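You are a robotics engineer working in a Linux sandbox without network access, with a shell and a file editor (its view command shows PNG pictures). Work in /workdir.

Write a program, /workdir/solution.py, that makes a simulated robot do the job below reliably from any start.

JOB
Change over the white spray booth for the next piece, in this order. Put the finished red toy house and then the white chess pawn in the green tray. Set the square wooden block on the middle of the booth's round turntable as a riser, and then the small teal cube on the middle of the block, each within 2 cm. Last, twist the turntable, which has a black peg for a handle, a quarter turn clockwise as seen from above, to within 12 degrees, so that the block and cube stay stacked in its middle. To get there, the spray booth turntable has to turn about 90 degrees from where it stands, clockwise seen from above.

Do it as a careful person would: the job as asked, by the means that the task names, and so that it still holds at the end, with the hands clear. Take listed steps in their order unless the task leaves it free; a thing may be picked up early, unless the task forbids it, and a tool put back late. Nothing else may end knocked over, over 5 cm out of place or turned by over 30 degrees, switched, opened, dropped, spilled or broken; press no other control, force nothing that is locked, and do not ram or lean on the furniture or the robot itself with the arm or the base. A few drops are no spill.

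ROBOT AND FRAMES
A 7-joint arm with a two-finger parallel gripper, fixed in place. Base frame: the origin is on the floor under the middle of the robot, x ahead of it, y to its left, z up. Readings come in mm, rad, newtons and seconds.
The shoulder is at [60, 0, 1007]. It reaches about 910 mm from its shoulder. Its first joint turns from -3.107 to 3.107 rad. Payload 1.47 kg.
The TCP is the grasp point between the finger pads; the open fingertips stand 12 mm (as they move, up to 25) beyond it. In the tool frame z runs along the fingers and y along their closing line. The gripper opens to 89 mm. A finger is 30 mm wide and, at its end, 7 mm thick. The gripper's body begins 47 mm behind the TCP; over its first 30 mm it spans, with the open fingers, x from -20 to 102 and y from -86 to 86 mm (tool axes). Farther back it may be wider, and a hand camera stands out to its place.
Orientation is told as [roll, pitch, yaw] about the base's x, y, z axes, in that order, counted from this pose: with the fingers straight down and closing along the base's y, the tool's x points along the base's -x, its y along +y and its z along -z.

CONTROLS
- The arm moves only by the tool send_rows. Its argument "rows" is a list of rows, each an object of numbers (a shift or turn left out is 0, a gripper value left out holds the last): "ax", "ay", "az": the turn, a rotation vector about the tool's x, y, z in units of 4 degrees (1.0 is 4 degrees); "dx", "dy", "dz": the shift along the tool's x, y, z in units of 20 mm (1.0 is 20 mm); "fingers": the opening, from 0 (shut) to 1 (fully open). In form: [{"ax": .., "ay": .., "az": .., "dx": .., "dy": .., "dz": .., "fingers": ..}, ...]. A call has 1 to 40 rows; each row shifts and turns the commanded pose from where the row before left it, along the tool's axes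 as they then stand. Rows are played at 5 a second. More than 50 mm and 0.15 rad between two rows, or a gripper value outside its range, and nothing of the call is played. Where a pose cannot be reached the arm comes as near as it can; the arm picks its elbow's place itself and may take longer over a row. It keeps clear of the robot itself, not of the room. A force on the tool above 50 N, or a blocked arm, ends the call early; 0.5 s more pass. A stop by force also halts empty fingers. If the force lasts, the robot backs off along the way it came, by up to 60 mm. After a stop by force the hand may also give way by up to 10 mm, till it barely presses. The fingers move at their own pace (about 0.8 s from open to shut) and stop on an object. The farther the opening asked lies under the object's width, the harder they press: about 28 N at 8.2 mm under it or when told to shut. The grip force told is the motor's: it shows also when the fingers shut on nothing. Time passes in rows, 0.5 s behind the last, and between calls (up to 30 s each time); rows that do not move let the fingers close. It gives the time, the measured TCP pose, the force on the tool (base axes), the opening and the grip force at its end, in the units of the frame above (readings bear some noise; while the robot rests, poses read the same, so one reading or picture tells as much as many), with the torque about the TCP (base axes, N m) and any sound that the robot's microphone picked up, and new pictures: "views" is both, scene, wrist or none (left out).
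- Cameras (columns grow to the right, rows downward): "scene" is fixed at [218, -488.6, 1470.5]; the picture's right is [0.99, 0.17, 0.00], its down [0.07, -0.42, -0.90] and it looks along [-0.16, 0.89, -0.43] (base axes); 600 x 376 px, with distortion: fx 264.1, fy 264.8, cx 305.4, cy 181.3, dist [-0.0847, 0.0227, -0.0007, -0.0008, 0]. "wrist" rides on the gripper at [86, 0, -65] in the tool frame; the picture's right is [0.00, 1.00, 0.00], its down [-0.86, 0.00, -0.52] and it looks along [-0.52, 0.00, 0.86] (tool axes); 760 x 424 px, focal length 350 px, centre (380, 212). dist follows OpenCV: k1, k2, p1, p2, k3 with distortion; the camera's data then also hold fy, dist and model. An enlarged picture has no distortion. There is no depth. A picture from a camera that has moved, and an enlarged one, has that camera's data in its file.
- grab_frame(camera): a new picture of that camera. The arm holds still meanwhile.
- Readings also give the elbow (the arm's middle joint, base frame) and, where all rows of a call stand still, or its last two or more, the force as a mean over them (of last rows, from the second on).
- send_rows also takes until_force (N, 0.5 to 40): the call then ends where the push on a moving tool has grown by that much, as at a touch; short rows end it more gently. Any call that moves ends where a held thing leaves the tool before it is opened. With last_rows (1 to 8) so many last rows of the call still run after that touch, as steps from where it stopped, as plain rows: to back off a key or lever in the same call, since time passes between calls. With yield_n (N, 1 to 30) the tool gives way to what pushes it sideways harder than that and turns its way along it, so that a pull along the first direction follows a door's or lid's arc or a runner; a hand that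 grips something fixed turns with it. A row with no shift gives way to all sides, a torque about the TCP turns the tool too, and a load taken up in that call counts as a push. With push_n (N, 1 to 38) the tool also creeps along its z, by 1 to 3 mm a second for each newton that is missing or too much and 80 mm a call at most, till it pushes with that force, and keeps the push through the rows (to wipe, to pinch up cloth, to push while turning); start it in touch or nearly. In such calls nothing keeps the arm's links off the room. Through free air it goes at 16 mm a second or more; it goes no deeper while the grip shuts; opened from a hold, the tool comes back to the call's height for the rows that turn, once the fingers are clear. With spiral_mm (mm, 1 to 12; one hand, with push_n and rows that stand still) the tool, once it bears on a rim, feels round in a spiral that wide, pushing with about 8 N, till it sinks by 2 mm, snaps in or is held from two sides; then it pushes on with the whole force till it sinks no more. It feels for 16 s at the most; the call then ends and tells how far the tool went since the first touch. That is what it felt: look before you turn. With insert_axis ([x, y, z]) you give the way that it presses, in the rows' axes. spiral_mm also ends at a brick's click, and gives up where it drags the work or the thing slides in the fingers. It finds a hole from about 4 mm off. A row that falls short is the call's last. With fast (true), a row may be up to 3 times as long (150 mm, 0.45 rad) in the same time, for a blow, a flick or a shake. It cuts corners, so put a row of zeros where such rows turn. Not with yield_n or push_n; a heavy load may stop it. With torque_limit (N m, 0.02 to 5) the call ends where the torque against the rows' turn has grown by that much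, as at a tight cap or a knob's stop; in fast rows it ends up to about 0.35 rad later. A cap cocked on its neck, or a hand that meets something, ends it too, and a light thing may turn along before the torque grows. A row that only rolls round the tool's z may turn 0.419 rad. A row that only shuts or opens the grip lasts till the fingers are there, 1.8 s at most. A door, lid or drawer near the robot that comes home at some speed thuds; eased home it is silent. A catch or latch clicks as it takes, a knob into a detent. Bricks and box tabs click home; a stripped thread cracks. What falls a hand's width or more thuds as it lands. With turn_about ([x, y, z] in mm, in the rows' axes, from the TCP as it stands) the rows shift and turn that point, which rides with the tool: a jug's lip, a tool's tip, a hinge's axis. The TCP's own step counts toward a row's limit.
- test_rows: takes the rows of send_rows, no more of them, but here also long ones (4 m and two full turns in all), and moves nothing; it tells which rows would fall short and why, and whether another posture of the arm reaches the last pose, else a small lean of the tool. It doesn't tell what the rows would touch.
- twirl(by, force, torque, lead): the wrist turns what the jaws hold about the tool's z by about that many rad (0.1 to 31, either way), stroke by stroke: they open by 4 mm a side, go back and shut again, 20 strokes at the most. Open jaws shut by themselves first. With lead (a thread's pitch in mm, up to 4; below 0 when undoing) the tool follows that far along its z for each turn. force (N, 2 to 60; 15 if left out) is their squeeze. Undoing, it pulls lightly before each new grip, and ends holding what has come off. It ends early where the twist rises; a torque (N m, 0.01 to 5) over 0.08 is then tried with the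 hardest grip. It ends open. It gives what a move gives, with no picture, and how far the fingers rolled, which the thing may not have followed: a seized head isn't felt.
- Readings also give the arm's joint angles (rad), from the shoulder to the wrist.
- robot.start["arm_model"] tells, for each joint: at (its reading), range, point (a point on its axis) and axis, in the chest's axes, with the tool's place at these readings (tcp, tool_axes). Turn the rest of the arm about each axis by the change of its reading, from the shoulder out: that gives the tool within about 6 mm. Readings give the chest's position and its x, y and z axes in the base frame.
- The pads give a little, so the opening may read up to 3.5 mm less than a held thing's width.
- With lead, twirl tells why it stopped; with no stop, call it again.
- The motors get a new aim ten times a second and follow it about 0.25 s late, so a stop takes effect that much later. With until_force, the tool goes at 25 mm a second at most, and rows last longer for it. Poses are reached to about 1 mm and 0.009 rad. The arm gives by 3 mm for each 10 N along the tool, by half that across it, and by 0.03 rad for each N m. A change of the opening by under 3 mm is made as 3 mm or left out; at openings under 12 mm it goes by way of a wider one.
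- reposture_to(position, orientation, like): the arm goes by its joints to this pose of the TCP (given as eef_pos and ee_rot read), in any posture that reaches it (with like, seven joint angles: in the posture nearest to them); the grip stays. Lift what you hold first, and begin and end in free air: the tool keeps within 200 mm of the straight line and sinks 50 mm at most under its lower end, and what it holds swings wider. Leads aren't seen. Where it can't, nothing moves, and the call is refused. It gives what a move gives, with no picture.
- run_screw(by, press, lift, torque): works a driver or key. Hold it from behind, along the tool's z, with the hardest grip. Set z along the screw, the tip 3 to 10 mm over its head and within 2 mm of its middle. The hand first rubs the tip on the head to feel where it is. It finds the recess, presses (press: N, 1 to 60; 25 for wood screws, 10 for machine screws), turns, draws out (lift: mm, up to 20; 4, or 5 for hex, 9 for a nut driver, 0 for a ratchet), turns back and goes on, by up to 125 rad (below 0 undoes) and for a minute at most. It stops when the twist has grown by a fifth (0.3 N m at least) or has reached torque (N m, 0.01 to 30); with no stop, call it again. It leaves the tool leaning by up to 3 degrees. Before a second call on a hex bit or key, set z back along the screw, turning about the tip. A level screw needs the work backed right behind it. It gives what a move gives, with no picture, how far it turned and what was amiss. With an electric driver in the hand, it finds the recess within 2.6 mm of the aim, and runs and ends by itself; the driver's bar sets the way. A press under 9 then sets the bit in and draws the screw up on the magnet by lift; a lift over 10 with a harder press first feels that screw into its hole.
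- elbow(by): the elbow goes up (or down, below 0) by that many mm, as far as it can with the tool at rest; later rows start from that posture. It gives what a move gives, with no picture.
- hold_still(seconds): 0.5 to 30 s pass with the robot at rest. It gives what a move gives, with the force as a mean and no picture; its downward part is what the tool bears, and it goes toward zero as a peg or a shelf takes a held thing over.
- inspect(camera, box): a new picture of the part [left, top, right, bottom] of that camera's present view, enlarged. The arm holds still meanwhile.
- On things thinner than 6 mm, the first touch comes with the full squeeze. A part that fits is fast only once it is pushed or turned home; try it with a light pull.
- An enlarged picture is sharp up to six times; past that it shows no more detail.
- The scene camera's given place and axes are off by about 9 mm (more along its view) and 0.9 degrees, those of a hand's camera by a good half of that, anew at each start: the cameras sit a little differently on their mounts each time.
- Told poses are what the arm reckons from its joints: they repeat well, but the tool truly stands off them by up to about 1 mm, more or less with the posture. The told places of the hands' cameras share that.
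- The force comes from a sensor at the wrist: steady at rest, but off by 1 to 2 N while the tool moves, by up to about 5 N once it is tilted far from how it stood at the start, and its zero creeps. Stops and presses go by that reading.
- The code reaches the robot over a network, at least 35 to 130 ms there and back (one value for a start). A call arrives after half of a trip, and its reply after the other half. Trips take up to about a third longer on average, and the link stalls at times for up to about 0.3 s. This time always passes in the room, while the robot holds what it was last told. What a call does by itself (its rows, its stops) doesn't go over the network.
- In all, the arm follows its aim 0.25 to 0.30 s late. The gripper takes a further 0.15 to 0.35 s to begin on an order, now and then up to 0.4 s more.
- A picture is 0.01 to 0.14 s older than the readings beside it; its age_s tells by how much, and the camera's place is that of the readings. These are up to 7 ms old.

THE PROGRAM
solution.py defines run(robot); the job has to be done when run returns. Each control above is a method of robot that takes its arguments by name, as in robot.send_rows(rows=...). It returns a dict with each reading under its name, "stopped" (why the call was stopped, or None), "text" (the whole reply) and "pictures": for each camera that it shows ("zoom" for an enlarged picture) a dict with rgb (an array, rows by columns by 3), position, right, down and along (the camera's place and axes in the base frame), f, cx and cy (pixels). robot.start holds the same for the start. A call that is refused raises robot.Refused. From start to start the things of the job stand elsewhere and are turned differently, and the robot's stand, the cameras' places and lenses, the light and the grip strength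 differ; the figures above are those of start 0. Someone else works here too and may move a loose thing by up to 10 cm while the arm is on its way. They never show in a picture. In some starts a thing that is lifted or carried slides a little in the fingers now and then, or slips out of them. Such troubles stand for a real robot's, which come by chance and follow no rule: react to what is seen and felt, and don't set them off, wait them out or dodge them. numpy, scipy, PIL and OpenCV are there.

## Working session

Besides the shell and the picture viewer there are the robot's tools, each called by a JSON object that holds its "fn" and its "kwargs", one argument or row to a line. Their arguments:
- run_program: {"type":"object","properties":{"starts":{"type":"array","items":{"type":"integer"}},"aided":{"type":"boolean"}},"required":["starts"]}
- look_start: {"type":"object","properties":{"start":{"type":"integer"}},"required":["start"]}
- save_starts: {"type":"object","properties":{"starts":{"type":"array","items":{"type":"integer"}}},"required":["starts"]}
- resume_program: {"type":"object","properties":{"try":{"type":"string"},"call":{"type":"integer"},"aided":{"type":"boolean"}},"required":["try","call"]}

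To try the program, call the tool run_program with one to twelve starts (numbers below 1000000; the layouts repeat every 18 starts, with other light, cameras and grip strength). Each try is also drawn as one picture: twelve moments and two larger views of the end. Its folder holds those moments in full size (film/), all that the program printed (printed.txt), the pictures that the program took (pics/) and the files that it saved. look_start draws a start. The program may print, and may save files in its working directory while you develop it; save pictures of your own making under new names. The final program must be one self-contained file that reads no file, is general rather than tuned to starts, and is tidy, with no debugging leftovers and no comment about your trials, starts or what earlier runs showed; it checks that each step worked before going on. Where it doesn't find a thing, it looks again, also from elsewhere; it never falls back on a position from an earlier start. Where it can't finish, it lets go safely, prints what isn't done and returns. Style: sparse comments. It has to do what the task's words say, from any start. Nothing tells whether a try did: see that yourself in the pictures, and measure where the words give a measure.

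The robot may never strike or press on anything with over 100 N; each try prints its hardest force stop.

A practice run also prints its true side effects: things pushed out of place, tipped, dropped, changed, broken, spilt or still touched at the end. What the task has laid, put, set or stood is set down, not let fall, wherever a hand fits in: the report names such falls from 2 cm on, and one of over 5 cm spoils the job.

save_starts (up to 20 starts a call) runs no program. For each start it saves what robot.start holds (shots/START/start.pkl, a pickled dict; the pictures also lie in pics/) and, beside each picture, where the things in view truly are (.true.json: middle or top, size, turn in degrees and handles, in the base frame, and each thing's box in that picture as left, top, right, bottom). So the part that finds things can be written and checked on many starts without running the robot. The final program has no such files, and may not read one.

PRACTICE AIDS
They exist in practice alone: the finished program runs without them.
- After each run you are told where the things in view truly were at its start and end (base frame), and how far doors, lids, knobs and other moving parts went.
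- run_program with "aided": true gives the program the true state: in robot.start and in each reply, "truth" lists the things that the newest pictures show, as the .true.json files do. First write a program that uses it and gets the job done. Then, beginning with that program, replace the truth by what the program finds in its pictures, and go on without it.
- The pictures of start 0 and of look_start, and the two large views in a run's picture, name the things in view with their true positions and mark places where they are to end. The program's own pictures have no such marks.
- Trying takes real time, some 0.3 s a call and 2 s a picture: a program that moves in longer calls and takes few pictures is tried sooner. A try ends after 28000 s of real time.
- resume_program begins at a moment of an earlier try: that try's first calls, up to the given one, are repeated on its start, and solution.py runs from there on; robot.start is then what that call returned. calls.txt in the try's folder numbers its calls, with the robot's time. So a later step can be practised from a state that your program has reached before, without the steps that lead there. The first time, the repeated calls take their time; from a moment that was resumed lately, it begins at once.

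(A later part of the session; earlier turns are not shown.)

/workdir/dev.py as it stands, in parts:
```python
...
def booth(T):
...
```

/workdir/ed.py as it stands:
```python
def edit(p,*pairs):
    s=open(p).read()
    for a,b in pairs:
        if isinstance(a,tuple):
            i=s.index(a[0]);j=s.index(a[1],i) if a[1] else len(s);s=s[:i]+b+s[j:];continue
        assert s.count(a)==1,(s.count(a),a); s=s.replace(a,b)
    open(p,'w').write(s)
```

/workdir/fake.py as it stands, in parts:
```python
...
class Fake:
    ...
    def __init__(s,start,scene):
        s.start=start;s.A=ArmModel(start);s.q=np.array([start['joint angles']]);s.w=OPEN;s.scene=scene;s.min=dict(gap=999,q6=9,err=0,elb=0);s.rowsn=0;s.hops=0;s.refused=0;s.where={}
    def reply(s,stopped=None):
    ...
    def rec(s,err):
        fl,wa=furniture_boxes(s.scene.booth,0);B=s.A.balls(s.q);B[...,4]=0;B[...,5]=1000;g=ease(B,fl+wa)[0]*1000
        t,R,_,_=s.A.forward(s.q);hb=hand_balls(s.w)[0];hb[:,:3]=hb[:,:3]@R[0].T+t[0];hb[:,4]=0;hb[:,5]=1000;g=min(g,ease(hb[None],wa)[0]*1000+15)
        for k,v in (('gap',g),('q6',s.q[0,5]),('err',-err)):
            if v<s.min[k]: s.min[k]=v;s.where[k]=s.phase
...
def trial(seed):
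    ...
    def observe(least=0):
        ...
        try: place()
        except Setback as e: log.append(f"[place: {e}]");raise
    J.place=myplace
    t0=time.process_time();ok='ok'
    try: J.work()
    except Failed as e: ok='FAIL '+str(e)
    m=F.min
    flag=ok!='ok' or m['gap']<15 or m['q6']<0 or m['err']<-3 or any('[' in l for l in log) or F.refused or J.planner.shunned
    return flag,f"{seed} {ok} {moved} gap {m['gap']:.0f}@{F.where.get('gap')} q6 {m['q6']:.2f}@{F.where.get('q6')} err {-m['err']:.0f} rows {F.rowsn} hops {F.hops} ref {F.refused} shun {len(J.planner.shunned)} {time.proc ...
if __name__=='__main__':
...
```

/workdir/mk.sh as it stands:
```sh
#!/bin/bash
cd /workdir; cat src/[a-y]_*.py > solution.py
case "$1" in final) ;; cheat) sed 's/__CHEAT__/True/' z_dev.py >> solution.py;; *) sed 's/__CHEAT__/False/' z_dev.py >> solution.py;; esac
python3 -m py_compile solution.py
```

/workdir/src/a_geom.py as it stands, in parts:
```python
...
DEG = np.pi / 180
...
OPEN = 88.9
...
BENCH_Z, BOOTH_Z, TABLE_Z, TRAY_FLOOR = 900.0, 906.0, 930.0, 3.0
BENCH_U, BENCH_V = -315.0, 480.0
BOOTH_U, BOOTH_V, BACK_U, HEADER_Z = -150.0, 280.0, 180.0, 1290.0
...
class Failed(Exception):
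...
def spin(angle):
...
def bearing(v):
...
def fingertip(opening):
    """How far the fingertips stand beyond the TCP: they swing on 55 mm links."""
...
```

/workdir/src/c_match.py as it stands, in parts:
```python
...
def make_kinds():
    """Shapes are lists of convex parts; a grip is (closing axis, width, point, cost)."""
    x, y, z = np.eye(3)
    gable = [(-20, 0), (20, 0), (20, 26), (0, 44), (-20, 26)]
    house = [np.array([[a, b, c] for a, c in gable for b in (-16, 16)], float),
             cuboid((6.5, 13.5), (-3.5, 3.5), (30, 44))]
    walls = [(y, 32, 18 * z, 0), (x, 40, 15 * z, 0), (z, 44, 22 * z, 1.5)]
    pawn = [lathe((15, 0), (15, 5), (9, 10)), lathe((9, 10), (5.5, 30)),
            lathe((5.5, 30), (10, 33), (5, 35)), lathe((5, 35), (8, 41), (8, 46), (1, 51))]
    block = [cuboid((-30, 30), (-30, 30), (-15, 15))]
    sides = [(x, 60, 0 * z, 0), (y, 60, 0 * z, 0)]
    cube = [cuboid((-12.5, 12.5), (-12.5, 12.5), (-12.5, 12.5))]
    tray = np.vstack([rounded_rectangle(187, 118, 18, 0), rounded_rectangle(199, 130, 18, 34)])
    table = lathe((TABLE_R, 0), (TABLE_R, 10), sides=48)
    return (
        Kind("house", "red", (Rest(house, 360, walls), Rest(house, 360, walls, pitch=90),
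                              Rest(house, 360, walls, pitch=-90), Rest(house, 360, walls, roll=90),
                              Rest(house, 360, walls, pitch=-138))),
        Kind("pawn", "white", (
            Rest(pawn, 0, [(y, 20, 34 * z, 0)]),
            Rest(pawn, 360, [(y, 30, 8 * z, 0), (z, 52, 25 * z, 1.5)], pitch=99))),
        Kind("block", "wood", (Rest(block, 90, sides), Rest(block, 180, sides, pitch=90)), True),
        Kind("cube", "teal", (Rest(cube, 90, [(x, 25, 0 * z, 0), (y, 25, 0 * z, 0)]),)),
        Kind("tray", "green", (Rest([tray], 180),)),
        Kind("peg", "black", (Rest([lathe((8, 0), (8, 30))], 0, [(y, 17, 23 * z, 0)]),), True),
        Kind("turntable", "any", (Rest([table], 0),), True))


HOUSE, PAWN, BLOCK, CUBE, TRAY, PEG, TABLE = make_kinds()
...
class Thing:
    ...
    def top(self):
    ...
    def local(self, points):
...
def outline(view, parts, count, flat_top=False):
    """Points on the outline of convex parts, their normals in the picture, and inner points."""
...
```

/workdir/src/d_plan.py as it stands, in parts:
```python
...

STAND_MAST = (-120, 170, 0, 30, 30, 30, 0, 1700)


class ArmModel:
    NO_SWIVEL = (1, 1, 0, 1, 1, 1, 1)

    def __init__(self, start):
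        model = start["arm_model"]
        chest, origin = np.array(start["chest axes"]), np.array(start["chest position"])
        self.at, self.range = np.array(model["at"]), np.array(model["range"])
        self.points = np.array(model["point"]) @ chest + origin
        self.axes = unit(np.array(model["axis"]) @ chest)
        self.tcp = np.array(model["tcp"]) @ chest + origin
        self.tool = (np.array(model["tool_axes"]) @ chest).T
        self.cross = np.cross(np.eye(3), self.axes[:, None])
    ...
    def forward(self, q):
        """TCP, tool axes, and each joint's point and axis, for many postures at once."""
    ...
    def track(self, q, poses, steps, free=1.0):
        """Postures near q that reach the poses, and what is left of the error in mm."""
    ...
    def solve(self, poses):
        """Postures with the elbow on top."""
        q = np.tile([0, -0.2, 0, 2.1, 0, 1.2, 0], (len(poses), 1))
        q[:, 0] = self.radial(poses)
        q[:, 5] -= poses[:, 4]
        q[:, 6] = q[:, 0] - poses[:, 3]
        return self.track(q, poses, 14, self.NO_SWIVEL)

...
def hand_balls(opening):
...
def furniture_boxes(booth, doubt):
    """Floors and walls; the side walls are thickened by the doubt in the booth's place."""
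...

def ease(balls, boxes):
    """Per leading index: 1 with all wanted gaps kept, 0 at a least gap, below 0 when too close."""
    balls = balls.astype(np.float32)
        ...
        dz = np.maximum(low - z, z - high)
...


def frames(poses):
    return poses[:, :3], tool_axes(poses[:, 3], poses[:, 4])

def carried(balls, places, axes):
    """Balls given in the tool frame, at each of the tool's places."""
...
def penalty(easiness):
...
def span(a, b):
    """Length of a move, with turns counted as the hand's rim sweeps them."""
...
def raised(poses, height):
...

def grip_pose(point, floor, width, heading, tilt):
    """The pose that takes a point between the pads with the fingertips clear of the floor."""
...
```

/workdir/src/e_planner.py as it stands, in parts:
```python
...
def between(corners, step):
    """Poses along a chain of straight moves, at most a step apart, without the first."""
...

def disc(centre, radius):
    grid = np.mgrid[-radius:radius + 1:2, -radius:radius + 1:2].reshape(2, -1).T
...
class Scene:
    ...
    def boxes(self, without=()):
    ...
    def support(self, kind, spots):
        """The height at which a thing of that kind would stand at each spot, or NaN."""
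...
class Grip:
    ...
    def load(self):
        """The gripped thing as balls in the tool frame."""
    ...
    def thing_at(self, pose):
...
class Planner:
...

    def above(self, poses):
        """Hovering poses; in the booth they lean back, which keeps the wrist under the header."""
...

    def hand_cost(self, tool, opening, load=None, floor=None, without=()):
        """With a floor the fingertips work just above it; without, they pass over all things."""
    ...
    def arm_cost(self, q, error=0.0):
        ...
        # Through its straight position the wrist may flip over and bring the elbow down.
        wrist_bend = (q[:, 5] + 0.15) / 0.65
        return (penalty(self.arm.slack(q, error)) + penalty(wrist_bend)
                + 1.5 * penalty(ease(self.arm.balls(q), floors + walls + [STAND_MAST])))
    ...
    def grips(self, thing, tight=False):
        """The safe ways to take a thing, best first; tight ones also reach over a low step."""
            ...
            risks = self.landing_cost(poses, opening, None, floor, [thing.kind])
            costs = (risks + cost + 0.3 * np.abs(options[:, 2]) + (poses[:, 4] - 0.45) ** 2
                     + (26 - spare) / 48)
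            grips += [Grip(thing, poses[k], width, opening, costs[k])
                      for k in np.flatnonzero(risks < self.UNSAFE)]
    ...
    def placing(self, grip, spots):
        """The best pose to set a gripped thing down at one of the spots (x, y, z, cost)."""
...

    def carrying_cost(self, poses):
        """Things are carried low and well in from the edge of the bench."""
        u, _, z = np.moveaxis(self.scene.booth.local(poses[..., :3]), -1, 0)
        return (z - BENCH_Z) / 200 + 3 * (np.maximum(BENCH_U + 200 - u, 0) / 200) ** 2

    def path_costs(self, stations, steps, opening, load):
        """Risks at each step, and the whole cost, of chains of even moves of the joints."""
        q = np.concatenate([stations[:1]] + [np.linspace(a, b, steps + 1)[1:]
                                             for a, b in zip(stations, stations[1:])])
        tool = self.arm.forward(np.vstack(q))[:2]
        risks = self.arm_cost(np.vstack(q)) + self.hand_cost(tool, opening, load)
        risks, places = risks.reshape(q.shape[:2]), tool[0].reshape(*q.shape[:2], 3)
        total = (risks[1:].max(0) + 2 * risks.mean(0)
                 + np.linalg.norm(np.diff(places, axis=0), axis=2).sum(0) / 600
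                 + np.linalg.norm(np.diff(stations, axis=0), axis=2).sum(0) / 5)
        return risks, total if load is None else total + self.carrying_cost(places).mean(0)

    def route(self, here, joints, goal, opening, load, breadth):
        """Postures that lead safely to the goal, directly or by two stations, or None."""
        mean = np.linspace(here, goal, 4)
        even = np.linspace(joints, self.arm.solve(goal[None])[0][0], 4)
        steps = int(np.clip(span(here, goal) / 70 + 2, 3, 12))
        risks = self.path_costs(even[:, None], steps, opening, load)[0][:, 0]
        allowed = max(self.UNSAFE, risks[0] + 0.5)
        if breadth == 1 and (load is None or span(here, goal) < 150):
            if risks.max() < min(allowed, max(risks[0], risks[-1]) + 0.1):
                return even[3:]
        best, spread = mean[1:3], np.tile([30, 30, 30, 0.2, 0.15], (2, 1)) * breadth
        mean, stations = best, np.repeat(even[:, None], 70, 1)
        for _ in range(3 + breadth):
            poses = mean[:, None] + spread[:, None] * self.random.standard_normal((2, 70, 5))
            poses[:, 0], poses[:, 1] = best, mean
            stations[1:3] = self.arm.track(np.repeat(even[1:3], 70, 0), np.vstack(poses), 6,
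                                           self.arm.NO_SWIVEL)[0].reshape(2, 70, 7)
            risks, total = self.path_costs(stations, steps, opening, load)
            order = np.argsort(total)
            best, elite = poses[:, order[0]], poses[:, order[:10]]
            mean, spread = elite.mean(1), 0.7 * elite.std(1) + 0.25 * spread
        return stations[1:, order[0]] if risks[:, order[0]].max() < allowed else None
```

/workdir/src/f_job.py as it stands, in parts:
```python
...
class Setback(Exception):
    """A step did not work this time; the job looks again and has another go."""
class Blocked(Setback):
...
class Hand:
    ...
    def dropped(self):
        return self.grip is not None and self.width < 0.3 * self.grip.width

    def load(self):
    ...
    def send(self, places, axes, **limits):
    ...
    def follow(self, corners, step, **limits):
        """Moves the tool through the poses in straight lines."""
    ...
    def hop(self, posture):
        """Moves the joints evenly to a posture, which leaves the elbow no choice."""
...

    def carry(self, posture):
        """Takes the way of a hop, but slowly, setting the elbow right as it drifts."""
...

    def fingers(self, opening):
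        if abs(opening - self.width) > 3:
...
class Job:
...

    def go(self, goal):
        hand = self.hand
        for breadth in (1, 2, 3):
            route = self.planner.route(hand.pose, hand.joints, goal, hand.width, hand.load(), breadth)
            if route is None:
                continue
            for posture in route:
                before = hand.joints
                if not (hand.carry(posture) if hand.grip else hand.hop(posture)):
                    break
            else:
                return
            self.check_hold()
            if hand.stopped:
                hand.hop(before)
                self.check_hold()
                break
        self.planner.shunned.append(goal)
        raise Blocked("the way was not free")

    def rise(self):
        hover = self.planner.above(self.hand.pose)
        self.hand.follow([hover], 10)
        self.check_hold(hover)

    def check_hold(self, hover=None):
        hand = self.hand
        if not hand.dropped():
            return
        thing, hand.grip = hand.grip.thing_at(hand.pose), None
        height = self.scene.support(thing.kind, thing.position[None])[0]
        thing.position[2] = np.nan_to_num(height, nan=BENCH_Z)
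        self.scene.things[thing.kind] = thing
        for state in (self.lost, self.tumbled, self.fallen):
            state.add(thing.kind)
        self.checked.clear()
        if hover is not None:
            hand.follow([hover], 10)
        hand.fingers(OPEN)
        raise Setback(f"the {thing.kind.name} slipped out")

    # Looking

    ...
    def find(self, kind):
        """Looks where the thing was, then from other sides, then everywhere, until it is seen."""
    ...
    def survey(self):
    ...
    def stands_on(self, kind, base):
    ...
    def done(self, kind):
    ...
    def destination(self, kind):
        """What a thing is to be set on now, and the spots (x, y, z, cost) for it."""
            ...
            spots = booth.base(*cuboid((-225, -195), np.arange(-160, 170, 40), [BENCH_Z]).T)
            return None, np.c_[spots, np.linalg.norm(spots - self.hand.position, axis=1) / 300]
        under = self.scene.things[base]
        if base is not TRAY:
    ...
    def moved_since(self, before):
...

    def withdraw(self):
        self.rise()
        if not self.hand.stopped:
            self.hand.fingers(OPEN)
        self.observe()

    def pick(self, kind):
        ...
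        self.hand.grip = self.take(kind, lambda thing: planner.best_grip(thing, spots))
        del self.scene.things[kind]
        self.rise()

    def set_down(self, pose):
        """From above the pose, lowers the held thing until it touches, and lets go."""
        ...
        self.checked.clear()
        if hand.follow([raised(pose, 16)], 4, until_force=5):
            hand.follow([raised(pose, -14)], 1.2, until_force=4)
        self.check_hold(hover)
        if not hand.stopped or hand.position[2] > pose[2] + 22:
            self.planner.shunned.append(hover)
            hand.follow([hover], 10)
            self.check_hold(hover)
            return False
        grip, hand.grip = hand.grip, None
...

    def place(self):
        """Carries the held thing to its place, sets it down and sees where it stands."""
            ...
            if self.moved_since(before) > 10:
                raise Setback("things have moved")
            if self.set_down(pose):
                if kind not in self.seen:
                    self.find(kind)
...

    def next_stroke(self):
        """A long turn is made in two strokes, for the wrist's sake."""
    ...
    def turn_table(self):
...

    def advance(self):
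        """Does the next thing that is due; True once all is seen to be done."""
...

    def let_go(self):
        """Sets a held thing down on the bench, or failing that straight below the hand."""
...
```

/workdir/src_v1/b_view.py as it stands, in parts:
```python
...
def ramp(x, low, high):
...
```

```bash
cd /workdir && export OMP_NUM_THREADS=1 OPENBLAS_NUM_THREADS=1 && cp -r src src_v2 && python3 - <<'E'
from ed import edit
edit('src/c_match.py',("[(y, 30, 8 * z, 0), (z, 52, 25 * z, 1.5)]","[(y, 30, 4 * z, 0), (y, 20, 32 * z, 0.3)]"))
edit('src/d_plan.py',
("STAND_MAST = (-120, 170, 0, 30, 30, 30, 0, 1700)\n","STAND_MAST = (-120, 170, 0, 30, 30, 30, 0, 1700)\nHOVER, SKIM = 62.0, 18.0\n"),
(("def ease(balls","def frames("),'''def beside(x, y, box):
    """Level distance from a box, below 0 within its outline."""
    bx, by, yaw, a, b, rounding = np.float32(box[:6])
    dx, dy, c, s = x - bx, y - by, np.cos(yaw), np.sin(yaw)
    du, dv = np.abs(c * dx + s * dy) - (a - rounding), np.abs(c * dy - s * dx) - (b - rounding)
    return outside(du, dv) - rounding


def outside(a, b):
    return np.hypot(np.maximum(a, 0), np.maximum(b, 0)) + np.minimum(np.maximum(a, b), 0)


def ease(balls, boxes):
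    """Per leading index: 1 with all wanted gaps kept, 0 at a least gap, below 0 when too close."""
    x, y, z, radius, least, wanted = np.moveaxis(balls.astype(np.float32), -1, 0)
    gaps = np.min([outside(beside(x, y, box), np.maximum(box[6] - z, z - box[7]))
                   for box in np.float32(boxes)], 0)
    return np.minimum(((gaps - radius - least) / (wanted - least)).min(-1), 1)


'''),
("def grip_pose(",'''def skimming(poses, balls, boxes):
    """The poses at the heights that take the balls just over the boxes, by even slopes."""
    x, y, z, radius = np.moveaxis(np.float32(carried(balls, *frames(poses))[..., :4]), -1, 0)
    tops = np.max([box[7] - 1.5 * np.maximum(beside(x, y, box) - radius - 12, 0)
                   for box in boxes], 0)
    return raised(poses, (np.maximum(tops, BENCH_Z) + radius - z).max(1) + SKIM)


def grip_pose('''))
edit('src/e_planner.py',
(("    def above(self","    def hand_cost"),'''    def above(self, poses, height=HOVER):
        """Raised poses; in the booth they lean back, which keeps the wrist under the header."""
        hover, depth = raised(poses, height), self.scene.booth.local(poses[..., :3])[..., 0]
        hover[..., 4] += 10 * DEG * height / HOVER * ramp(depth, BOOTH_U, -60)
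        return hover

'''),
("        wrist_bend = (q[:, 5] + 0.15) / 0.65\n","        wrist_bend = np.minimum((q[:, 5] + 0.15) / 0.65, (2.0 - q[:, 5]) / 0.3)\n"),
("""            costs = (risks + cost + 0.3 * np.abs(options[:, 2]) + (poses[:, 4] - 0.45) ** 2
                     + (26 - spare) / 48)
""","""            depth = fingertip(width) - np.sum((point - poses[:, :3]) * frames(poses)[1][..., 2], 1)
            costs = (risks + cost + 0.3 * np.abs(options[:, 2]) + (poses[:, 4] - 0.45) ** 2
                     + (26 - spare) / 48 + np.maximum(4 - depth, 0) / 3)
"""),
(("    def carrying_cost",None),'''    def carrying_cost(self, poses):
        """Things are carried low and well in from the edge of the bench."""
        u, _, z = np.moveaxis(self.scene.booth.local(poses[..., :3]), -1, 0)
        return (z - BENCH_Z) / 100 + 3 * (np.maximum(BENCH_U + 200 - u, 0) / 200) ** 2

    def improve(self, stations, spread, judge, rounds):
        """Draws sets of stations, ever closer round those that the judge finds cheapest."""
        best = mean = stations
        for _ in range(rounds):
            drawn = mean[:, None] + spread[:, None] * self.random.normal(size=(len(mean), 60, 5))
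            drawn[:, 0], drawn[:, 1] = best, mean
            order = np.argsort(judge(drawn)[0])
            best, elite = drawn[:, order[0]], drawn[:, order[:8]]
            mean, spread = elite.mean(1), 0.6 * elite.std(1) + 0.4 * spread
        return best[:, None]

    def route(self, here, joints, goal, opening, breadth):
        """Postures for the empty hand, to be joined by even moves of the joints, or None."""
        even = np.linspace(joints, self.arm.solve(goal[None])[0][0], 4)
        steps = int(np.clip(span(here, goal) / 70 + 2, 3, 12))

        def rate(postures):
            q = subdivided(postures, steps)
            tool = self.arm.forward(np.vstack(q))[:2]
            risks = self.arm_cost(np.vstack(q)) + self.hand_cost(tool, opening)
            risks, places = risks.reshape(q.shape[:2]), tool[0].reshape(*q.shape[:2], 3)
            total = risks[1:].max(0) + 2 * risks.mean(0) + length(places) / 600 + length(q) / 5
            return total, risks[:, 0], postures[:, 0]

        def judge(stations):
            postures = np.repeat(even[:, None], stations.shape[1], 1)
            q = self.arm.track(np.vstack(postures[1:3]), np.vstack(stations), 6, NO_SWIVEL)[0]
            postures[1:3] = q.reshape(2, -1, 7)
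            return rate(postures)

        risks = rate(even[:, None])[1]
        allowed = max(self.UNSAFE, risks[0] + 0.5)
        if breadth == 1 and risks.max() < min(allowed, max(risks[0], risks[-1]) + 0.1):
            return even[3:]
        spread = np.tile([30, 30, 30, 0.2, 0.15], (2, 1)) * breadth
        stations = self.improve(np.linspace(here, goal, 4)[1:3], spread, judge, 4 + breadth)
        _, risks, postures = judge(stations)
        return postures[1:] if risks.max() < allowed else None

    def haul(self, here, goal, grip, breadth):
        """Poses that carry a thing so low that a slip does little harm, or None."""
        floors, walls = furniture_boxes(self.scene.booth, 0)
        balls = np.vstack([*hand_balls(grip.width), grip.load()])
        ground = floors + self.scene.boxes()
        if grip.thing.kind in (HOUSE, PAWN):
            # The tray may have been moved toward the hand, so its rim is allowed for early.
            x, y, yaw, a, b = *self.scene.things[TRAY].position[:2], self.scene.things[TRAY].yaw, 200, 165
            ground.append((x, y, yaw, a, b, 100, BENCH_Z, self.scene.things[TRAY].top() - 6))

        def judge(stations):
            poses = subdivided(stations, int(np.clip(span(here, goal) / 70 + 2, 3, 9)))
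            shape, poses = poses.shape[:2], skimming(np.vstack(poses), balls, ground)
            q, error = self.arm.solve(poses)
            risks = self.arm_cost(q, error) + penalty(ease(carried(balls, *frames(poses)), walls))
            risks, poses, q = risks.reshape(shape), poses.reshape(*shape, 5), q.reshape(*shape, 7)
            risks[1:] += penalty((0.9 - np.abs(np.diff(q, axis=0)).max(2)) / 0.4)
            exposure = self.carrying_cost(poses) + 3 * (poses[..., 4] - grip.pose[4]) ** 2
            return (risks.max(0) + 2 * risks.mean(0) + exposure.mean(0) + exposure.max(0) / 2
                    + length(poses[..., :3]) / 500 + length(q) / 8), risks[:, 0]

        spread = np.array([[0, 0, 0, 0, 0.03], *[[35, 35, 0, 0.2, 0.06]] * 2, [0, 0, 0, 0, 0.03]])
        stations = self.improve(np.linspace(here, goal, 4), spread * breadth, judge, 8 + breadth)
        risks = judge(stations)[1]
        if risks.max() > max(self.UNSAFE, risks[0] + 0.5):
            return None
        low = skimming(np.vstack([stations[0], between(stations[:, 0], 16)]), balls, ground)
        return between(np.vstack([here, low, goal]), 30)
'''),
("def disc(centre",'''def subdivided(corners, steps):
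    return np.concatenate([corners[:1]] + [np.linspace(a, b, steps + 1)[1:]
                                           for a, b in zip(corners, corners[1:])])


def length(paths):
    return np.linalg.norm(np.diff(paths, axis=0), axis=-1).sum(0)


def disc(centre'''))
edit('src/d_plan.py',("    NO_SWIVEL = (1, 1, 0, 1, 1, 1, 1)\n\n",""),("self.NO_SWIVEL","NO_SWIVEL"),("HOVER, SKIM = 62.0, 18.0\n","HOVER, SKIM = 62.0, 18.0\nNO_SWIVEL = (1, 1, 0, 1, 1, 1, 1)\n"))
edit('src/e_planner.py',(("            x, y, yaw, a, b = *self.scene","\n        def judge(stations):\n            poses = sub"),'''            tray = self.scene.things[TRAY]
            ground.append((*tray.position[:2], tray.yaw, 200, 165, 100, BENCH_Z, tray.top() - 6))
'''))
edit('src/f_job.py',
("""        return self.grip is not None and self.width < 0.3 * self.grip.width
""","""        return bool(self.grip) and (self.width < 0.3 * self.grip.width
                                    or "left the tool" in (self.stopped or ""))
"""),
(("    def carry(self","    def fingers("),'''    def carry(self, poses):
        """Moves gently through the poses, setting the elbow right whenever it has drifted."""
        postures, first = self.arm.solve(poses)[0], 0
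        for last, posture in enumerate(postures, 1):
            if last < len(poses) and np.abs(posture - self.joints).max() < 0.45:
                continue
            if not self.send(*frames(poses[first:last])):
                return False
            if np.abs(posture - self.joints).max() > 0.15 and not self.hop(posture):
                return False
            first = last
        return True

'''),
(("    def go(self","    # Looking"),'''    def go(self, goal):
        hand, planner = self.hand, self.planner
        for breadth in (1, 2, 3):
            if hand.grip:
                way = planner.haul(hand.pose, goal, hand.grip, breadth)
                arrived = way is not None and hand.carry(way)
            else:
                way = planner.route(hand.pose, hand.joints, goal, hand.width, breadth)
                arrived = way is not None and all(map(hand.hop, way))
            self.check_hold()
            if arrived:
                return
            if way is not None and hand.stopped:
                self.rise()
                self.check_hold()
                break
        planner.shunned.append(goal)
        raise Blocked("the way was not free")

    def rise(self):
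        """Goes up to hovering height, if the hand is below it."""
        hand = self.hand
        below = np.nan_to_num(self.scene.support(CUBE, hand.position[None])[0], nan=BENCH_Z)
        missing = min(below + 40 + HOVER - hand.position[2], HOVER)
        if missing > 5:
            hand.follow([self.planner.above(hand.pose, missing)], 10)

    def check_hold(self):
        hand = self.hand
        if not hand.dropped():
            return
        thing, hand.grip = hand.grip.thing_at(hand.pose), None
        self.rise()
        hand.fingers(OPEN)
        height = self.scene.support(thing.kind, thing.position[None])[0]
        thing.position[2] = np.nan_to_num(height, nan=BENCH_Z)
        self.scene.things[thing.kind] = thing
        for state in (self.lost, self.tumbled, self.fallen):
            state.add(thing.kind)
        self.checked.clear()
        raise Setback(f"the {thing.kind.name} slipped out")

'''),
("""            return None, np.c_[spots, np.linalg.norm(spots - self.hand.position, axis=1) / 300]
""","""            crowding = sum(np.exp(-np.sum((spots - thing.position) ** 2, 1) / 110 ** 2)
                           for thing in self.scene.things.values() if thing.kind is not kind)
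            distance = np.linalg.norm(spots - self.hand.position, axis=1)
            return None, np.c_[spots, distance / 300 + 3 * crowding]
"""),
("""    def withdraw(self):
        self.rise()
        if not self.hand.stopped:
            self.hand.fingers(OPEN)
        self.observe()
""","""    def withdraw(self):
        if self.hand.follow([self.planner.above(self.hand.pose)], 10):
            self.hand.fingers(OPEN)
        self.observe()
"""),
("""        del self.scene.things[kind]
        self.rise()
""","""        del self.scene.things[kind]
"""),
("""        if hand.follow([raised(pose, 16)], 4, until_force=5):
            hand.follow([raised(pose, -14)], 1.2, until_force=4)
        self.check_hold(hover)
""","""        if hand.follow([raised(pose, SKIM - 2)], 4, until_force=5):
            hand.follow([raised(pose, -14)], 1.2, until_force=4)
        self.check_hold()
"""),
("""            self.planner.shunned.append(hover)
            hand.follow([hover], 10)
            self.check_hold(hover)
""","""            self.planner.shunned.append(self.planner.above(pose))
            hand.follow([hover], 10)
            self.check_hold()
"""),
(("    def place(self","    def next_stroke"),'''    def confirm(self, base, pose):
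        """Makes sure, looking past the held thing, that what it is to stand on has not moved."""
        before, lookout = dict(self.scene.things), self.planner.above(pose)
        if base is BLOCK:
            lookout = pose - np.r_[85 * spin(pose[3])[:, 0], 0, 0]
        self.go(lookout)
        self.observe()
        if base not in self.seen:
            self.find(base)
        if self.moved_since(before) > 8:
            raise Setback("things have moved")
        return lookout

    def place(self):
        """Carries the held thing to its place, sets it down and sees where it stands."""
        hand, kind = self.hand, self.hand.grip.thing.kind
        base, spots = self.destination(kind)
        pose = self.planner.placing(hand.grip, spots)[1]
        if pose is not None:
            if base in (TRAY, BLOCK):
                self.confirm(base, pose)
            approach = self.planner.above(pose, HOVER if base is TRAY else SKIM)
            if span(hand.pose, approach) > 10:
                self.go(approach)
            if self.set_down(pose):
                if kind not in self.seen:
                    self.find(kind)
                return
        if base in (TRAY, BLOCK):
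            self.find(base)
        raise Setback(f"no place to set the {kind.name} down")

'''),
("            raise Setback(\"things have moved\")\n        return lookout\n","            raise Setback(\"things have moved\")\n"),
(("    def advance(self","    def let_go"),'''    def first_to_move(self, undone):
        """The thing that is due, or else one that has to be set aside before it can be taken."""
        due, things = undone[0], self.scene.things
        if due is BLOCK and self.stands_on(CUBE, BLOCK):
            return CUBE
        near = [kind for kind in undone[1:] if kind is not PEG
                and np.linalg.norm(things[kind].position - things[due].position) < 100]
        return near[0] if near and not self.planner.grips(things[due]) else due

    def advance(self):
        """Does the next thing that is due; True once all is seen to be done."""
        undone = self.undone()
        doubtful = [kind for kind in (PEG, BLOCK, CUBE, TRAY, HOUSE, PAWN)
                    if kind in self.lost or not (undone or kind in self.checked)]
        if doubtful:
            self.find(doubtful[0])
        elif self.hand.grip:
            self.place()
        elif not undone:
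            return True
        elif undone[0] is PEG:
            self.turn_table()
        else:
            self.pick(self.first_to_move(undone))
        return False

    def work(self):
        self.survey()
        setbacks = 0
        for _ in range(60):
            try:
                if self.advance():
                    return
            except Setback as setback:
                setbacks += 1
                if setbacks > 12:
                    raise Failed(setback) from None
        raise Failed("the things did not stay in place")

'''))
edit('fake.py',("        for k,v in (('gap',g)","""        if s.job.hand.grip:
            th=s.job.hand.grip.thing_at(np.r_[t[0],bearing(R[0][:,1])+np.pi/2,0]);s.job.hand.grip
            s.carry.setdefault(th.kind.name[:2],[]).append(np.r_[s.scene.booth.local(th.position),th.position[2]-np.nan_to_num(s.job.scene.support(th.kind,th.position[None])[0],nan=0)])
        for k,v in (('gap',g)"""),("s.where={}","s.where={};s.carry={}"),
("""+' | '.join(log[:9])""","""+' | '.join(log[:9])+'\\n      '+' '.join(f"{k}: n{len(v)} umin {np.min(v,0)[0]:.0f}/{v[0][0]:.0f}/{v[-1][0]:.0f} h {np.median(v,0)[3]:.0f}/{np.max(v,0)[3]:.0f};" for k,v in F.carry.items())"""))
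E
./mk.sh; time python3 fake.py 0 18 all | cut -c1-220
```

```text
0 ok  gap 23@take peg q6 0.09@after house err 0 rows 409 hops 24 ref 0 shun 0 8s | ho h-9t35 0.3 | pa h-43t35 0.1 | bl h35t35 0.1 | cu h86t45 0.3 | pe h39t35 0.1 | pe h70t40 0.2
      ho: n116 umin -239/48/-88 h 43/62; pa: n81 umin -215/-187/-63 h 37/62; bl: n55 umin -247/-247/-0 h 19/43; cu: n63 umin -284/-284/-0 h 18/48;
1 ok  gap 17@take peg q6 0.17@take house err 0 rows 403 hops 20 ref 0 shun 0 8s | ho h-6t35 0.3 | pa h47t35 0.1 | bl h-41t40 0.1 | cu h42t45 0.2 | pe h14t35 0.3 | pe h11t30 0.1
      ho: n71 umin -219/-26/-122 h 42/62; pa: n95 umin -205/-176/-106 h 46/62; bl: n62 umin -285/-285/-0 h 20/47; cu: n61 umin -263/-263/-0 h 18/48;
2 ok  gap 23@take peg q6 0.23@after peg err 0 rows 404 hops 21 ref 0 shun 0 8s | ho h-22t35 0.1 | pa h-39t35 0.1 | bl h-22t35 0.1 | cu h-24t50 0.3 | pe h26t35 0.2 | pe h23t35 0.1
      ho: n99 umin -219/-25/-165 h 42/62; pa: n66 umin -228/-228/-107 h 35/62; bl: n57 umin -272/-272/-0 h 18/45; cu: n57 umin -244/-244/-0 h 19/48;
3 ok  gap 17@take house q6 0.26@take peg err 0 rows 408 hops 18 ref 0 shun 0 7s | ho h8t30 0.2 | pa h9t25 0.0 | bl h-24t35 0.1 | cu h70t45 0.2 | pe h7t35 0.3 | pe h19t35 0.1
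      ho: n84 umin -210/-62/-174 h 42/62; pa: n76 umin -267/-267/-229 h 24/62; bl: n39 umin -192/-192/-0 h 18/42; cu: n73 umin -284/-284/0 h 18/49;
4 ok  gap 17@after pawn q6 0.20@after peg err 0 rows 411 hops 20 ref 0 shun 0 8s | ho h-28t35 0.6 | pa h-30t25 0.0 | bl h40t40 0.1 | cu h31t50 0.2 | pe h25t35 0.2 | pe h21t35 0.1
      ho: n82 umin -228/-24/-228 h 36/62; pa: n100 umin -257/-257/-205 h 19/62; bl: n51 umin -233/-233/0 h 18/42; cu: n64 umin -239/-239/0 h 19/48;
5 ok  gap 18@after cube q6 0.19@after cube err 0 rows 393 hops 28 ref 0 shun 0 8s | ho h37t35 0.1 | pa h-37t40 0.1 | bl h44t40 0.1 | cu h-37t50 0.2 | pe h21t35 0.4 | pe h17t35 0.1
      ho: n78 umin -210/-49/-173 h 33/62; pa: n66 umin -196/-185/-109 h 41/62; bl: n53 umin -216/-216/-0 h 18/42; cu: n104 umin -266/-266/-0 h 22/49;
6 ok  gap 23@take peg q6 0.20@after peg err 0 rows 408 hops 25 ref 0 shun 0 8s | ho h52t40 0.2 | pa h-32t25 0.0 | bl h-33t40 0.1 | cu h79t45 0.3 | pe h29t35 0.3 | pe h42t35 0.3
      ho: n62 umin -237/-56/-237 h 43/62; pa: n111 umin -258/-258/-195 h 43/62; bl: n82 umin -267/-267/0 h 23/48; cu: n50 umin -257/-257/0 h 18/48;
7 ok  gap 17@take house q6 0.23@after peg err 0 rows 410 hops 23 ref 0 shun 0 8s | ho h-18t30 0.1 | pa h15t25 0.0 | bl h42t40 0.1 | cu h-87t45 0.3 | pe h26t35 0.2 | pe h23t35 0.1
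      ho: n88 umin -246/-52/-161 h 26/62; pa: n72 umin -257/-257/-239 h 18/62; bl: n55 umin -232/-232/-0 h 18/42; cu: n71 umin -240/-240/-0 h 22/48;
8 ok  gap 23@take peg q6 0.16@take house err 0 rows 395 hops 28 ref 0 shun 0 8s | ho h3t35 0.4 | pa h-7t20 0.0 | bl h79t40 0.2 | cu h-33t50 0.2 | pe h25t35 0.3 | pe h21t35 0.1
      ho: n86 umin -225/53/-165 h 24/62; pa: n48 umin -241/-179/-241 h 43/62; bl: n45 umin -256/-256/-0 h 18/42; cu: n124 umin -265/-265/-0 h 26/48;
9 ok  gap 23@take peg q6 -0.01@take pawn err 0 rows 409 hops 21 ref 0 shun 0 8s | ho h-17t35 0.1 | pa h94t40 0.3 | bl h14t35 0.3 | cu h93t45 0.3 | pe h36t35 0.2 | pe h20t35 0.1
      ho: n90 umin -223/-66/-17 h 46/62; pa: n151 umin -273/-273/-86 h 46/62; bl: n36 umin -187/-187/0 h 18/44; cu: n50 umin -261/-261/-0 h 18/48;
10 ok  gap 23@take peg q6 0.22@after peg err 0 rows 410 hops 30 ref 0 shun 0 9s | ho h-19t35 0.1 | pa h-35t35 0.1 | bl h-33t35 0.1 | cu h-81t45 0.3 | pe h26t35 0.1 | pe h26t35 0.0
      ho: n102 umin -207/-42/-8 h 48/71; pa: n65 umin -216/-165/-84 h 46/62; bl: n77 umin -247/-247/0 h 20/46; cu: n94 umin -276/-276/-0 h 20/48;
11 ok  gap 23@take peg q6 0.18@take pawn err 0 rows 400 hops 18 ref 0 shun 0 7s | ho h-8t35 0.3 | pa h41t25 0.0 | bl h-45t35 0.1 | cu h-26t50 0.2 | pe h26t35 0.2 | pe h23t35 0.1
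      ho: n75 umin -231/26/-155 h 42/62; pa: n69 umin -231/-200/-231 h 43/62; bl: n41 umin -254/-254/0 h 18/42; cu: n57 umin -251/-251/0 h 20/48;
12 ok  gap 23@take peg q6 0.22@after peg err 0 rows 407 hops 23 ref 0 shun 0 8s | ho h9t35 0.3 | pa h29t30 0.0 | bl h83t40 0.2 | cu h25t50 0.3 | pe h25t35 0.3 | pe h22t35 0.1
      ho: n72 umin -216/50/-183 h 19/62; pa: n96 umin -249/-249/-215 h 25/62; bl: n59 umin -279/-279/-0 h 18/42; cu: n55 umin -250/-250/-0 h 18/48;
13 ok  gap 17@take house q6 0.20@after peg err 0 rows 409 hops 24 ref 0 shun 1 9s | ho h-21t30 0.1 | [pawn: the way was not free] | pa h-47t45 0.2 | bl h18t35 0.2 | cu h-86t50 0.4 | pe h25t35 0.2 | pe h21t35 0.1
      ho: n69 umin -228/-52/-186 h 43/62; pa: n90 umin -200/-200/-188 h 24/62; bl: n53 umin -259/-259/-0 h 20/43; cu: n127 umin -246/-246/-0 h 22/48;
14 ok  gap 22@after pawn q6 0.20@after peg err 0 rows 390 hops 23 ref 0 shun 0 8s | ho h45t40 0.1 | pa h-14t15 0.0 | bl h68t35 0.1 | cu h42t45 0.2 | pe h24t35 0.2 | pe h38t35 0.1
      ho: n66 umin -242/-18/-242 h 42/62; pa: n83 umin -245/-221/-182 h 28/62; bl: n58 umin -247/-247/0 h 18/43; cu: n58 umin -249/-249/0 h 18/48;
15 ok  gap 19@take house q6 0.16@after peg err 0 rows 417 hops 30 ref 0 shun 0 8s | ho h22t30 0.0 | pa h32t35 0.1 | bl h59t35 0.1 | cu h-72t45 0.2 | pe h39t35 0.2 | pe h54t35 0.1
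      ho: n93 umin -229/-58/-119 h 47/62; pa: n138 umin -207/-172/-39 h 26/62; bl: n43 umin -241/-241/-0 h 18/42; cu: n137 umin -289/-289/-0 h 27/48;
16 ok  gap 17@take peg q6 0.21@after peg err 0 rows 418 hops 22 ref 0 shun 0 8s | ho h-12t30 0.1 | pa h-65t35 0.1 | bl h-23t35 0.1 | cu h-96t45 0.3 | pe h29t35 0.2 | pe h11t30 0.1
      ho: n85 umin -228/-57/-169 h 30/62; pa: n94 umin -270/-270/-111 h 24/62; bl: n50 umin -202/-202/-0 h 20/45; cu: n97 umin -252/-252/0 h 21/48;
17 ok  gap 23@take peg q6 0.22@after peg err 0 rows 385 hops 21 ref 0 shun 0 8s | ho h-27t35 0.3 | pa h19t25 0.0 | bl h86t40 0.2 | cu h40t45 0.2 | pe h30t35 0.2 | pe h28t35 0.0
      ho: n81 umin -216/-25/-163 h 42/62; pa: n62 umin -240/-210/-240 h 41/62; bl: n58 umin -255/-255/-0 h 18/43; cu: n58 umin -268/-268/-0 h 18/48;
flagged 2
real	1m15.521s
user	2m23.263s
sys	0m1.678s
```

```bash
cd /workdir && python3 - <<'E'
from ed import edit
edit('src/f_job.py',("""            if way is not None and hand.stopped:
                self.rise()
                self.check_hold()
                break
""","""            if way is not None and hand.stopped:
                break
"""))
E
./mk.sh
```

```text
(no output)
```

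{"fn": "run_program", "kwargs": {
  "starts": [0,15,11,16],
  "aided": true
}}

```text
start 0: the program ran to its end; ended at 348 s after 175 calls; force stops 0; side effects: none; picture: runs/026_start0/film.png
truly, at the start (base frame, mm): toy house middle [619.0, 312.0, 952.0], turned -70.0 degrees; green tray middle [227.0, 513.0, 917.0], turned -42.0 degrees; chess pawn middle [396.0, 202.0, 925.0], turned 64.0 degrees; wooden block middle [218.0, 296.0, 915.0], turned -174.0 degrees; spray booth turntable top top [573.0, 290.0, 930.0], turned -45.0 degrees; test cube middle [276.0, 185.0, 912.0], turned 125.0 degrees; spray booth turntable middle [574.0, 289.0, 923.0], turned to -0.0 degrees (shut 0.0, open 360.0); spray booth fan switch middle [603.0, 9.0, 1327.0], turned to -0.0 degrees (shut 0.0, open 50.0); primer sprayer trigger middle [689.0, -53.0, 1066.0], turned to -0.0 degrees (shut 0.0, open 20.0); primer sprayer middle [710.0, -74.0, 1006.0], turned -45.0 degrees
truly, at the end (base frame, mm): toy house middle [209.0, 523.0, 926.0], turned -55.0 degrees; green tray middle [227.0, 513.0, 917.0], turned -42.0 degrees; chess pawn middle [255.0, 483.0, 915.0], turned 99.0 degrees; wooden block middle [571.0, 292.0, 945.0], turned 60.0 degrees; spray booth turntable top top [573.0, 290.0, 930.0], turned -135.0 degrees; test cube middle [571.0, 291.0, 972.0], turned -30.0 degrees; spray booth turntable middle [572.0, 289.0, 923.0], turned to -89.9 degrees (shut 0.0, open 360.0); primed drawer middle [380.0, 309.0, 719.0], slid to 0.0 (shut 0.0, open 380.0)
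truly, parts that move: spray booth turntable turns from 0 (shut) to 360 (open) degrees: -0 at the start, -89.9 to -0 on the way, -89.9 at the end; spray booth fan switch turns from 0 (shut) to 50 (open) degrees: -0 at the start, -0 to -0 on the way, -0 at the end; primer sprayer trigger turns from 0 (shut) to 20 (open) degrees: -0 at the start, -0 to -0 on the way, -0 at the end; primed drawer slides from 0 (shut) to 380 (open) mm: 0 at the start, 0 to 0 on the way, 0 at the end; moulds drawer slides from 0 (shut) to 380 (open) mm: 0 at the start, 0 to 0 on the way, 0 at the end
 go the pawn slipped out
calls 175 pics 29 cpu 71

start 15: the program ran to its end; ended at 348 s after 177 calls; force stops 0; side effects: none; picture: runs/026_start15/film.png
truly, at the start (base frame, mm): toy house middle [539.0, 242.0, 952.0], turned 49.0 degrees; green tray middle [243.0, 508.0, 917.0], turned 50.0 degrees; chess pawn middle [530.0, 90.0, 925.0], turned 102.0 degrees; wooden block middle [264.0, 258.0, 915.0], turned -70.0 degrees; spray booth turntable top top [573.0, 290.0, 930.0], turned -45.0 degrees; test cube middle [285.0, 169.0, 912.0], turned 57.0 degrees; spray booth turntable middle [574.0, 289.0, 923.0], turned to 0.0 degrees (shut 0.0, open 360.0); spray booth fan switch middle [603.0, 9.0, 1327.0], turned to -0.0 degrees (shut 0.0, open 50.0); primer sprayer trigger middle [672.0, -36.0, 1066.0], turned to -0.0 degrees (shut 0.0, open 20.0); primer sprayer middle [693.0, -57.0, 1006.0], turned -45.0 degrees
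truly, at the end (base frame, mm): toy house middle [212.0, 473.0, 926.0], turned 52.0 degrees; green tray middle [242.0, 507.0, 917.0], turned 50.0 degrees; chess pawn middle [268.0, 540.0, 915.0], turned 89.0 degrees; wooden block middle [573.0, 290.0, 945.0], turned 149.0 degrees; spray booth turntable top top [573.0, 290.0, 930.0], turned -136.0 degrees; test cube middle [573.0, 290.0, 972.0], turned 58.0 degrees; spray booth turntable middle [572.0, 289.0, 923.0], turned to -90.9 degrees (shut 0.0, open 360.0); primed drawer middle [380.0, 309.0, 719.0], slid to 0.0 (shut 0.0, open 380.0); hand brush middle [0.0, 778.0, 939.0], turned 50.0 degrees
truly, parts that move: spray booth turntable turns from 0 (shut) to 360 (open) degrees: 0 at the start, -90.9 to 0 on the way, -90.9 at the end; spray booth fan switch turns from 0 (shut) to 50 (open) degrees: -0 at the start, -0 to -0 on the way, -0 at the end; primer sprayer trigger turns from 0 (shut) to 20 (open) degrees: -0 at the start, -0 to -0 on the way, -0 at the end; primed drawer slides from 0 (shut) to 380 (open) mm: 0 at the start, 0 to 0 on the way, 0 at the end; moulds drawer slides from 0 (shut) to 380 (open) mm: 0 at the start, 0 to 0 on the way, 0 at the end
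 go the pawn slipped out;  pick the cube was missed
calls 177 pics 26 cpu 68

start 11: the program ran to its end; ended at 285 s after 169 calls; force stops 0; side effects: pass tray tipped; pass tray on the floor; pass tray was pushed out of place; picture: runs/026_start11/film.png
truly, at the start (base frame, mm): toy house middle [451.0, 590.0, 952.0], turned 49.0 degrees; green tray middle [5.0, 726.0, 917.0], turned -152.0 degrees; chess pawn middle [291.0, 430.0, 925.0], turned -153.0 degrees; wooden block middle [121.0, 524.0, 915.0], turned -51.0 degrees; spray booth turntable top top [431.0, 573.0, 930.0], turned -45.0 degrees; test cube middle [176.0, 473.0, 912.0], turned 51.0 degrees; spray booth turntable middle [432.0, 572.0, 923.0], turned to 0.0 degrees (shut 0.0, open 360.0)
truly, at the end (base frame, mm): chess pawn middle [291.0, 430.0, 925.0], turned -153.0 degrees; wooden block middle [87.0, 503.0, 915.0], turned -40.0 degrees; spray booth turntable top top [431.0, 573.0, 930.0], turned -45.0 degrees; test cube middle [176.0, 473.0, 912.0], turned 51.0 degrees; spray booth turntable middle [432.0, 572.0, 923.0], turned to 0.0 degrees (shut 0.0, open 360.0); primer sprayer trigger middle [586.0, 192.0, 1066.0], turned to -0.0 degrees (shut 0.0, open 20.0); primer sprayer middle [607.0, 170.0, 1006.0], turned -45.0 degrees; spray booth fan switch middle [462.0, 292.0, 1327.0], turned to -0.0 degrees (shut 0.0, open 50.0)
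truly, parts that move: spray booth turntable turns from 0 (shut) to 360 (open) degrees: 0 at the start, 0 to 0 on the way, 0 at the end; spray booth fan switch turns from 0 (shut) to 50 (open) degrees: -0 at the start, -0 to -0 on the way, -0 at the end; primer sprayer trigger turns from 0 (shut) to 20 (open) degrees: -0 at the start, -0 to -0 on the way, -0 at the end; primed drawer slides from 0 (shut) to 380 (open) mm: 0 at the start, 0 to 0 on the way, 0 at the end
 place things have moved;  go the house slipped out; pped: the tray was not found.;  done: put the house in the tray; put the pawn in the tray; set the
calls 169 pics 36 cpu 84

start 16: the program ran to its end; ended at 306 s after 174 calls; force stops 0; side effects: none; picture: runs/026_start16/film.png
truly, at the start (base frame, mm): toy house middle [503.0, -350.0, 952.0], turned -140.0 degrees; green tray middle [757.0, 36.0, 917.0], turned 123.0 degrees; chess pawn middle [279.0, -272.0, 925.0], turned -100.0 degrees; wooden block middle [561.0, -87.0, 915.0], turned 57.0 degrees; spray booth turntable top top [573.0, -360.0, 930.0], turned -135.0 degrees; test cube middle [592.0, 15.0, 912.0], turned -3.0 degrees; spray booth turntable middle [572.0, -361.0, 923.0], turned to -0.0 degrees (shut 0.0, open 360.0)
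truly, at the end (base frame, mm): toy house middle [744.0, 56.0, 926.0], turned -96.0 degrees; green tray middle [757.0, 36.0, 917.0], turned 123.0 degrees; chess pawn middle [779.0, 3.0, 929.0], turned 176.0 degrees; spray booth turntable middle [572.0, -360.0, 923.0], turned to -89.7 degrees (shut 0.0, open 360.0); primed drawer middle [592.0, -168.0, 719.0], slid to 0.0 (shut 0.0, open 380.0)
truly, parts that move: spray booth turntable turns from 0 (shut) to 360 (open) degrees: -0 at the start, -89.7 to -0 on the way, -89.7 at the end; primer sprayer trigger turns from 0 (shut) to 20 (open) degrees: -0 at the start, -0 to -0 on the way, -0 at the end; primed drawer slides from 0 (shut) to 380 (open) mm: 0 at the start, 0 to 0 on the way, 0 at the end; moulds drawer slides from 0 (shut) to 380 (open) mm: 0 at the start, 0 to 0 on the way, 0 at the end

calls 174 pics 22 cpu 45
```

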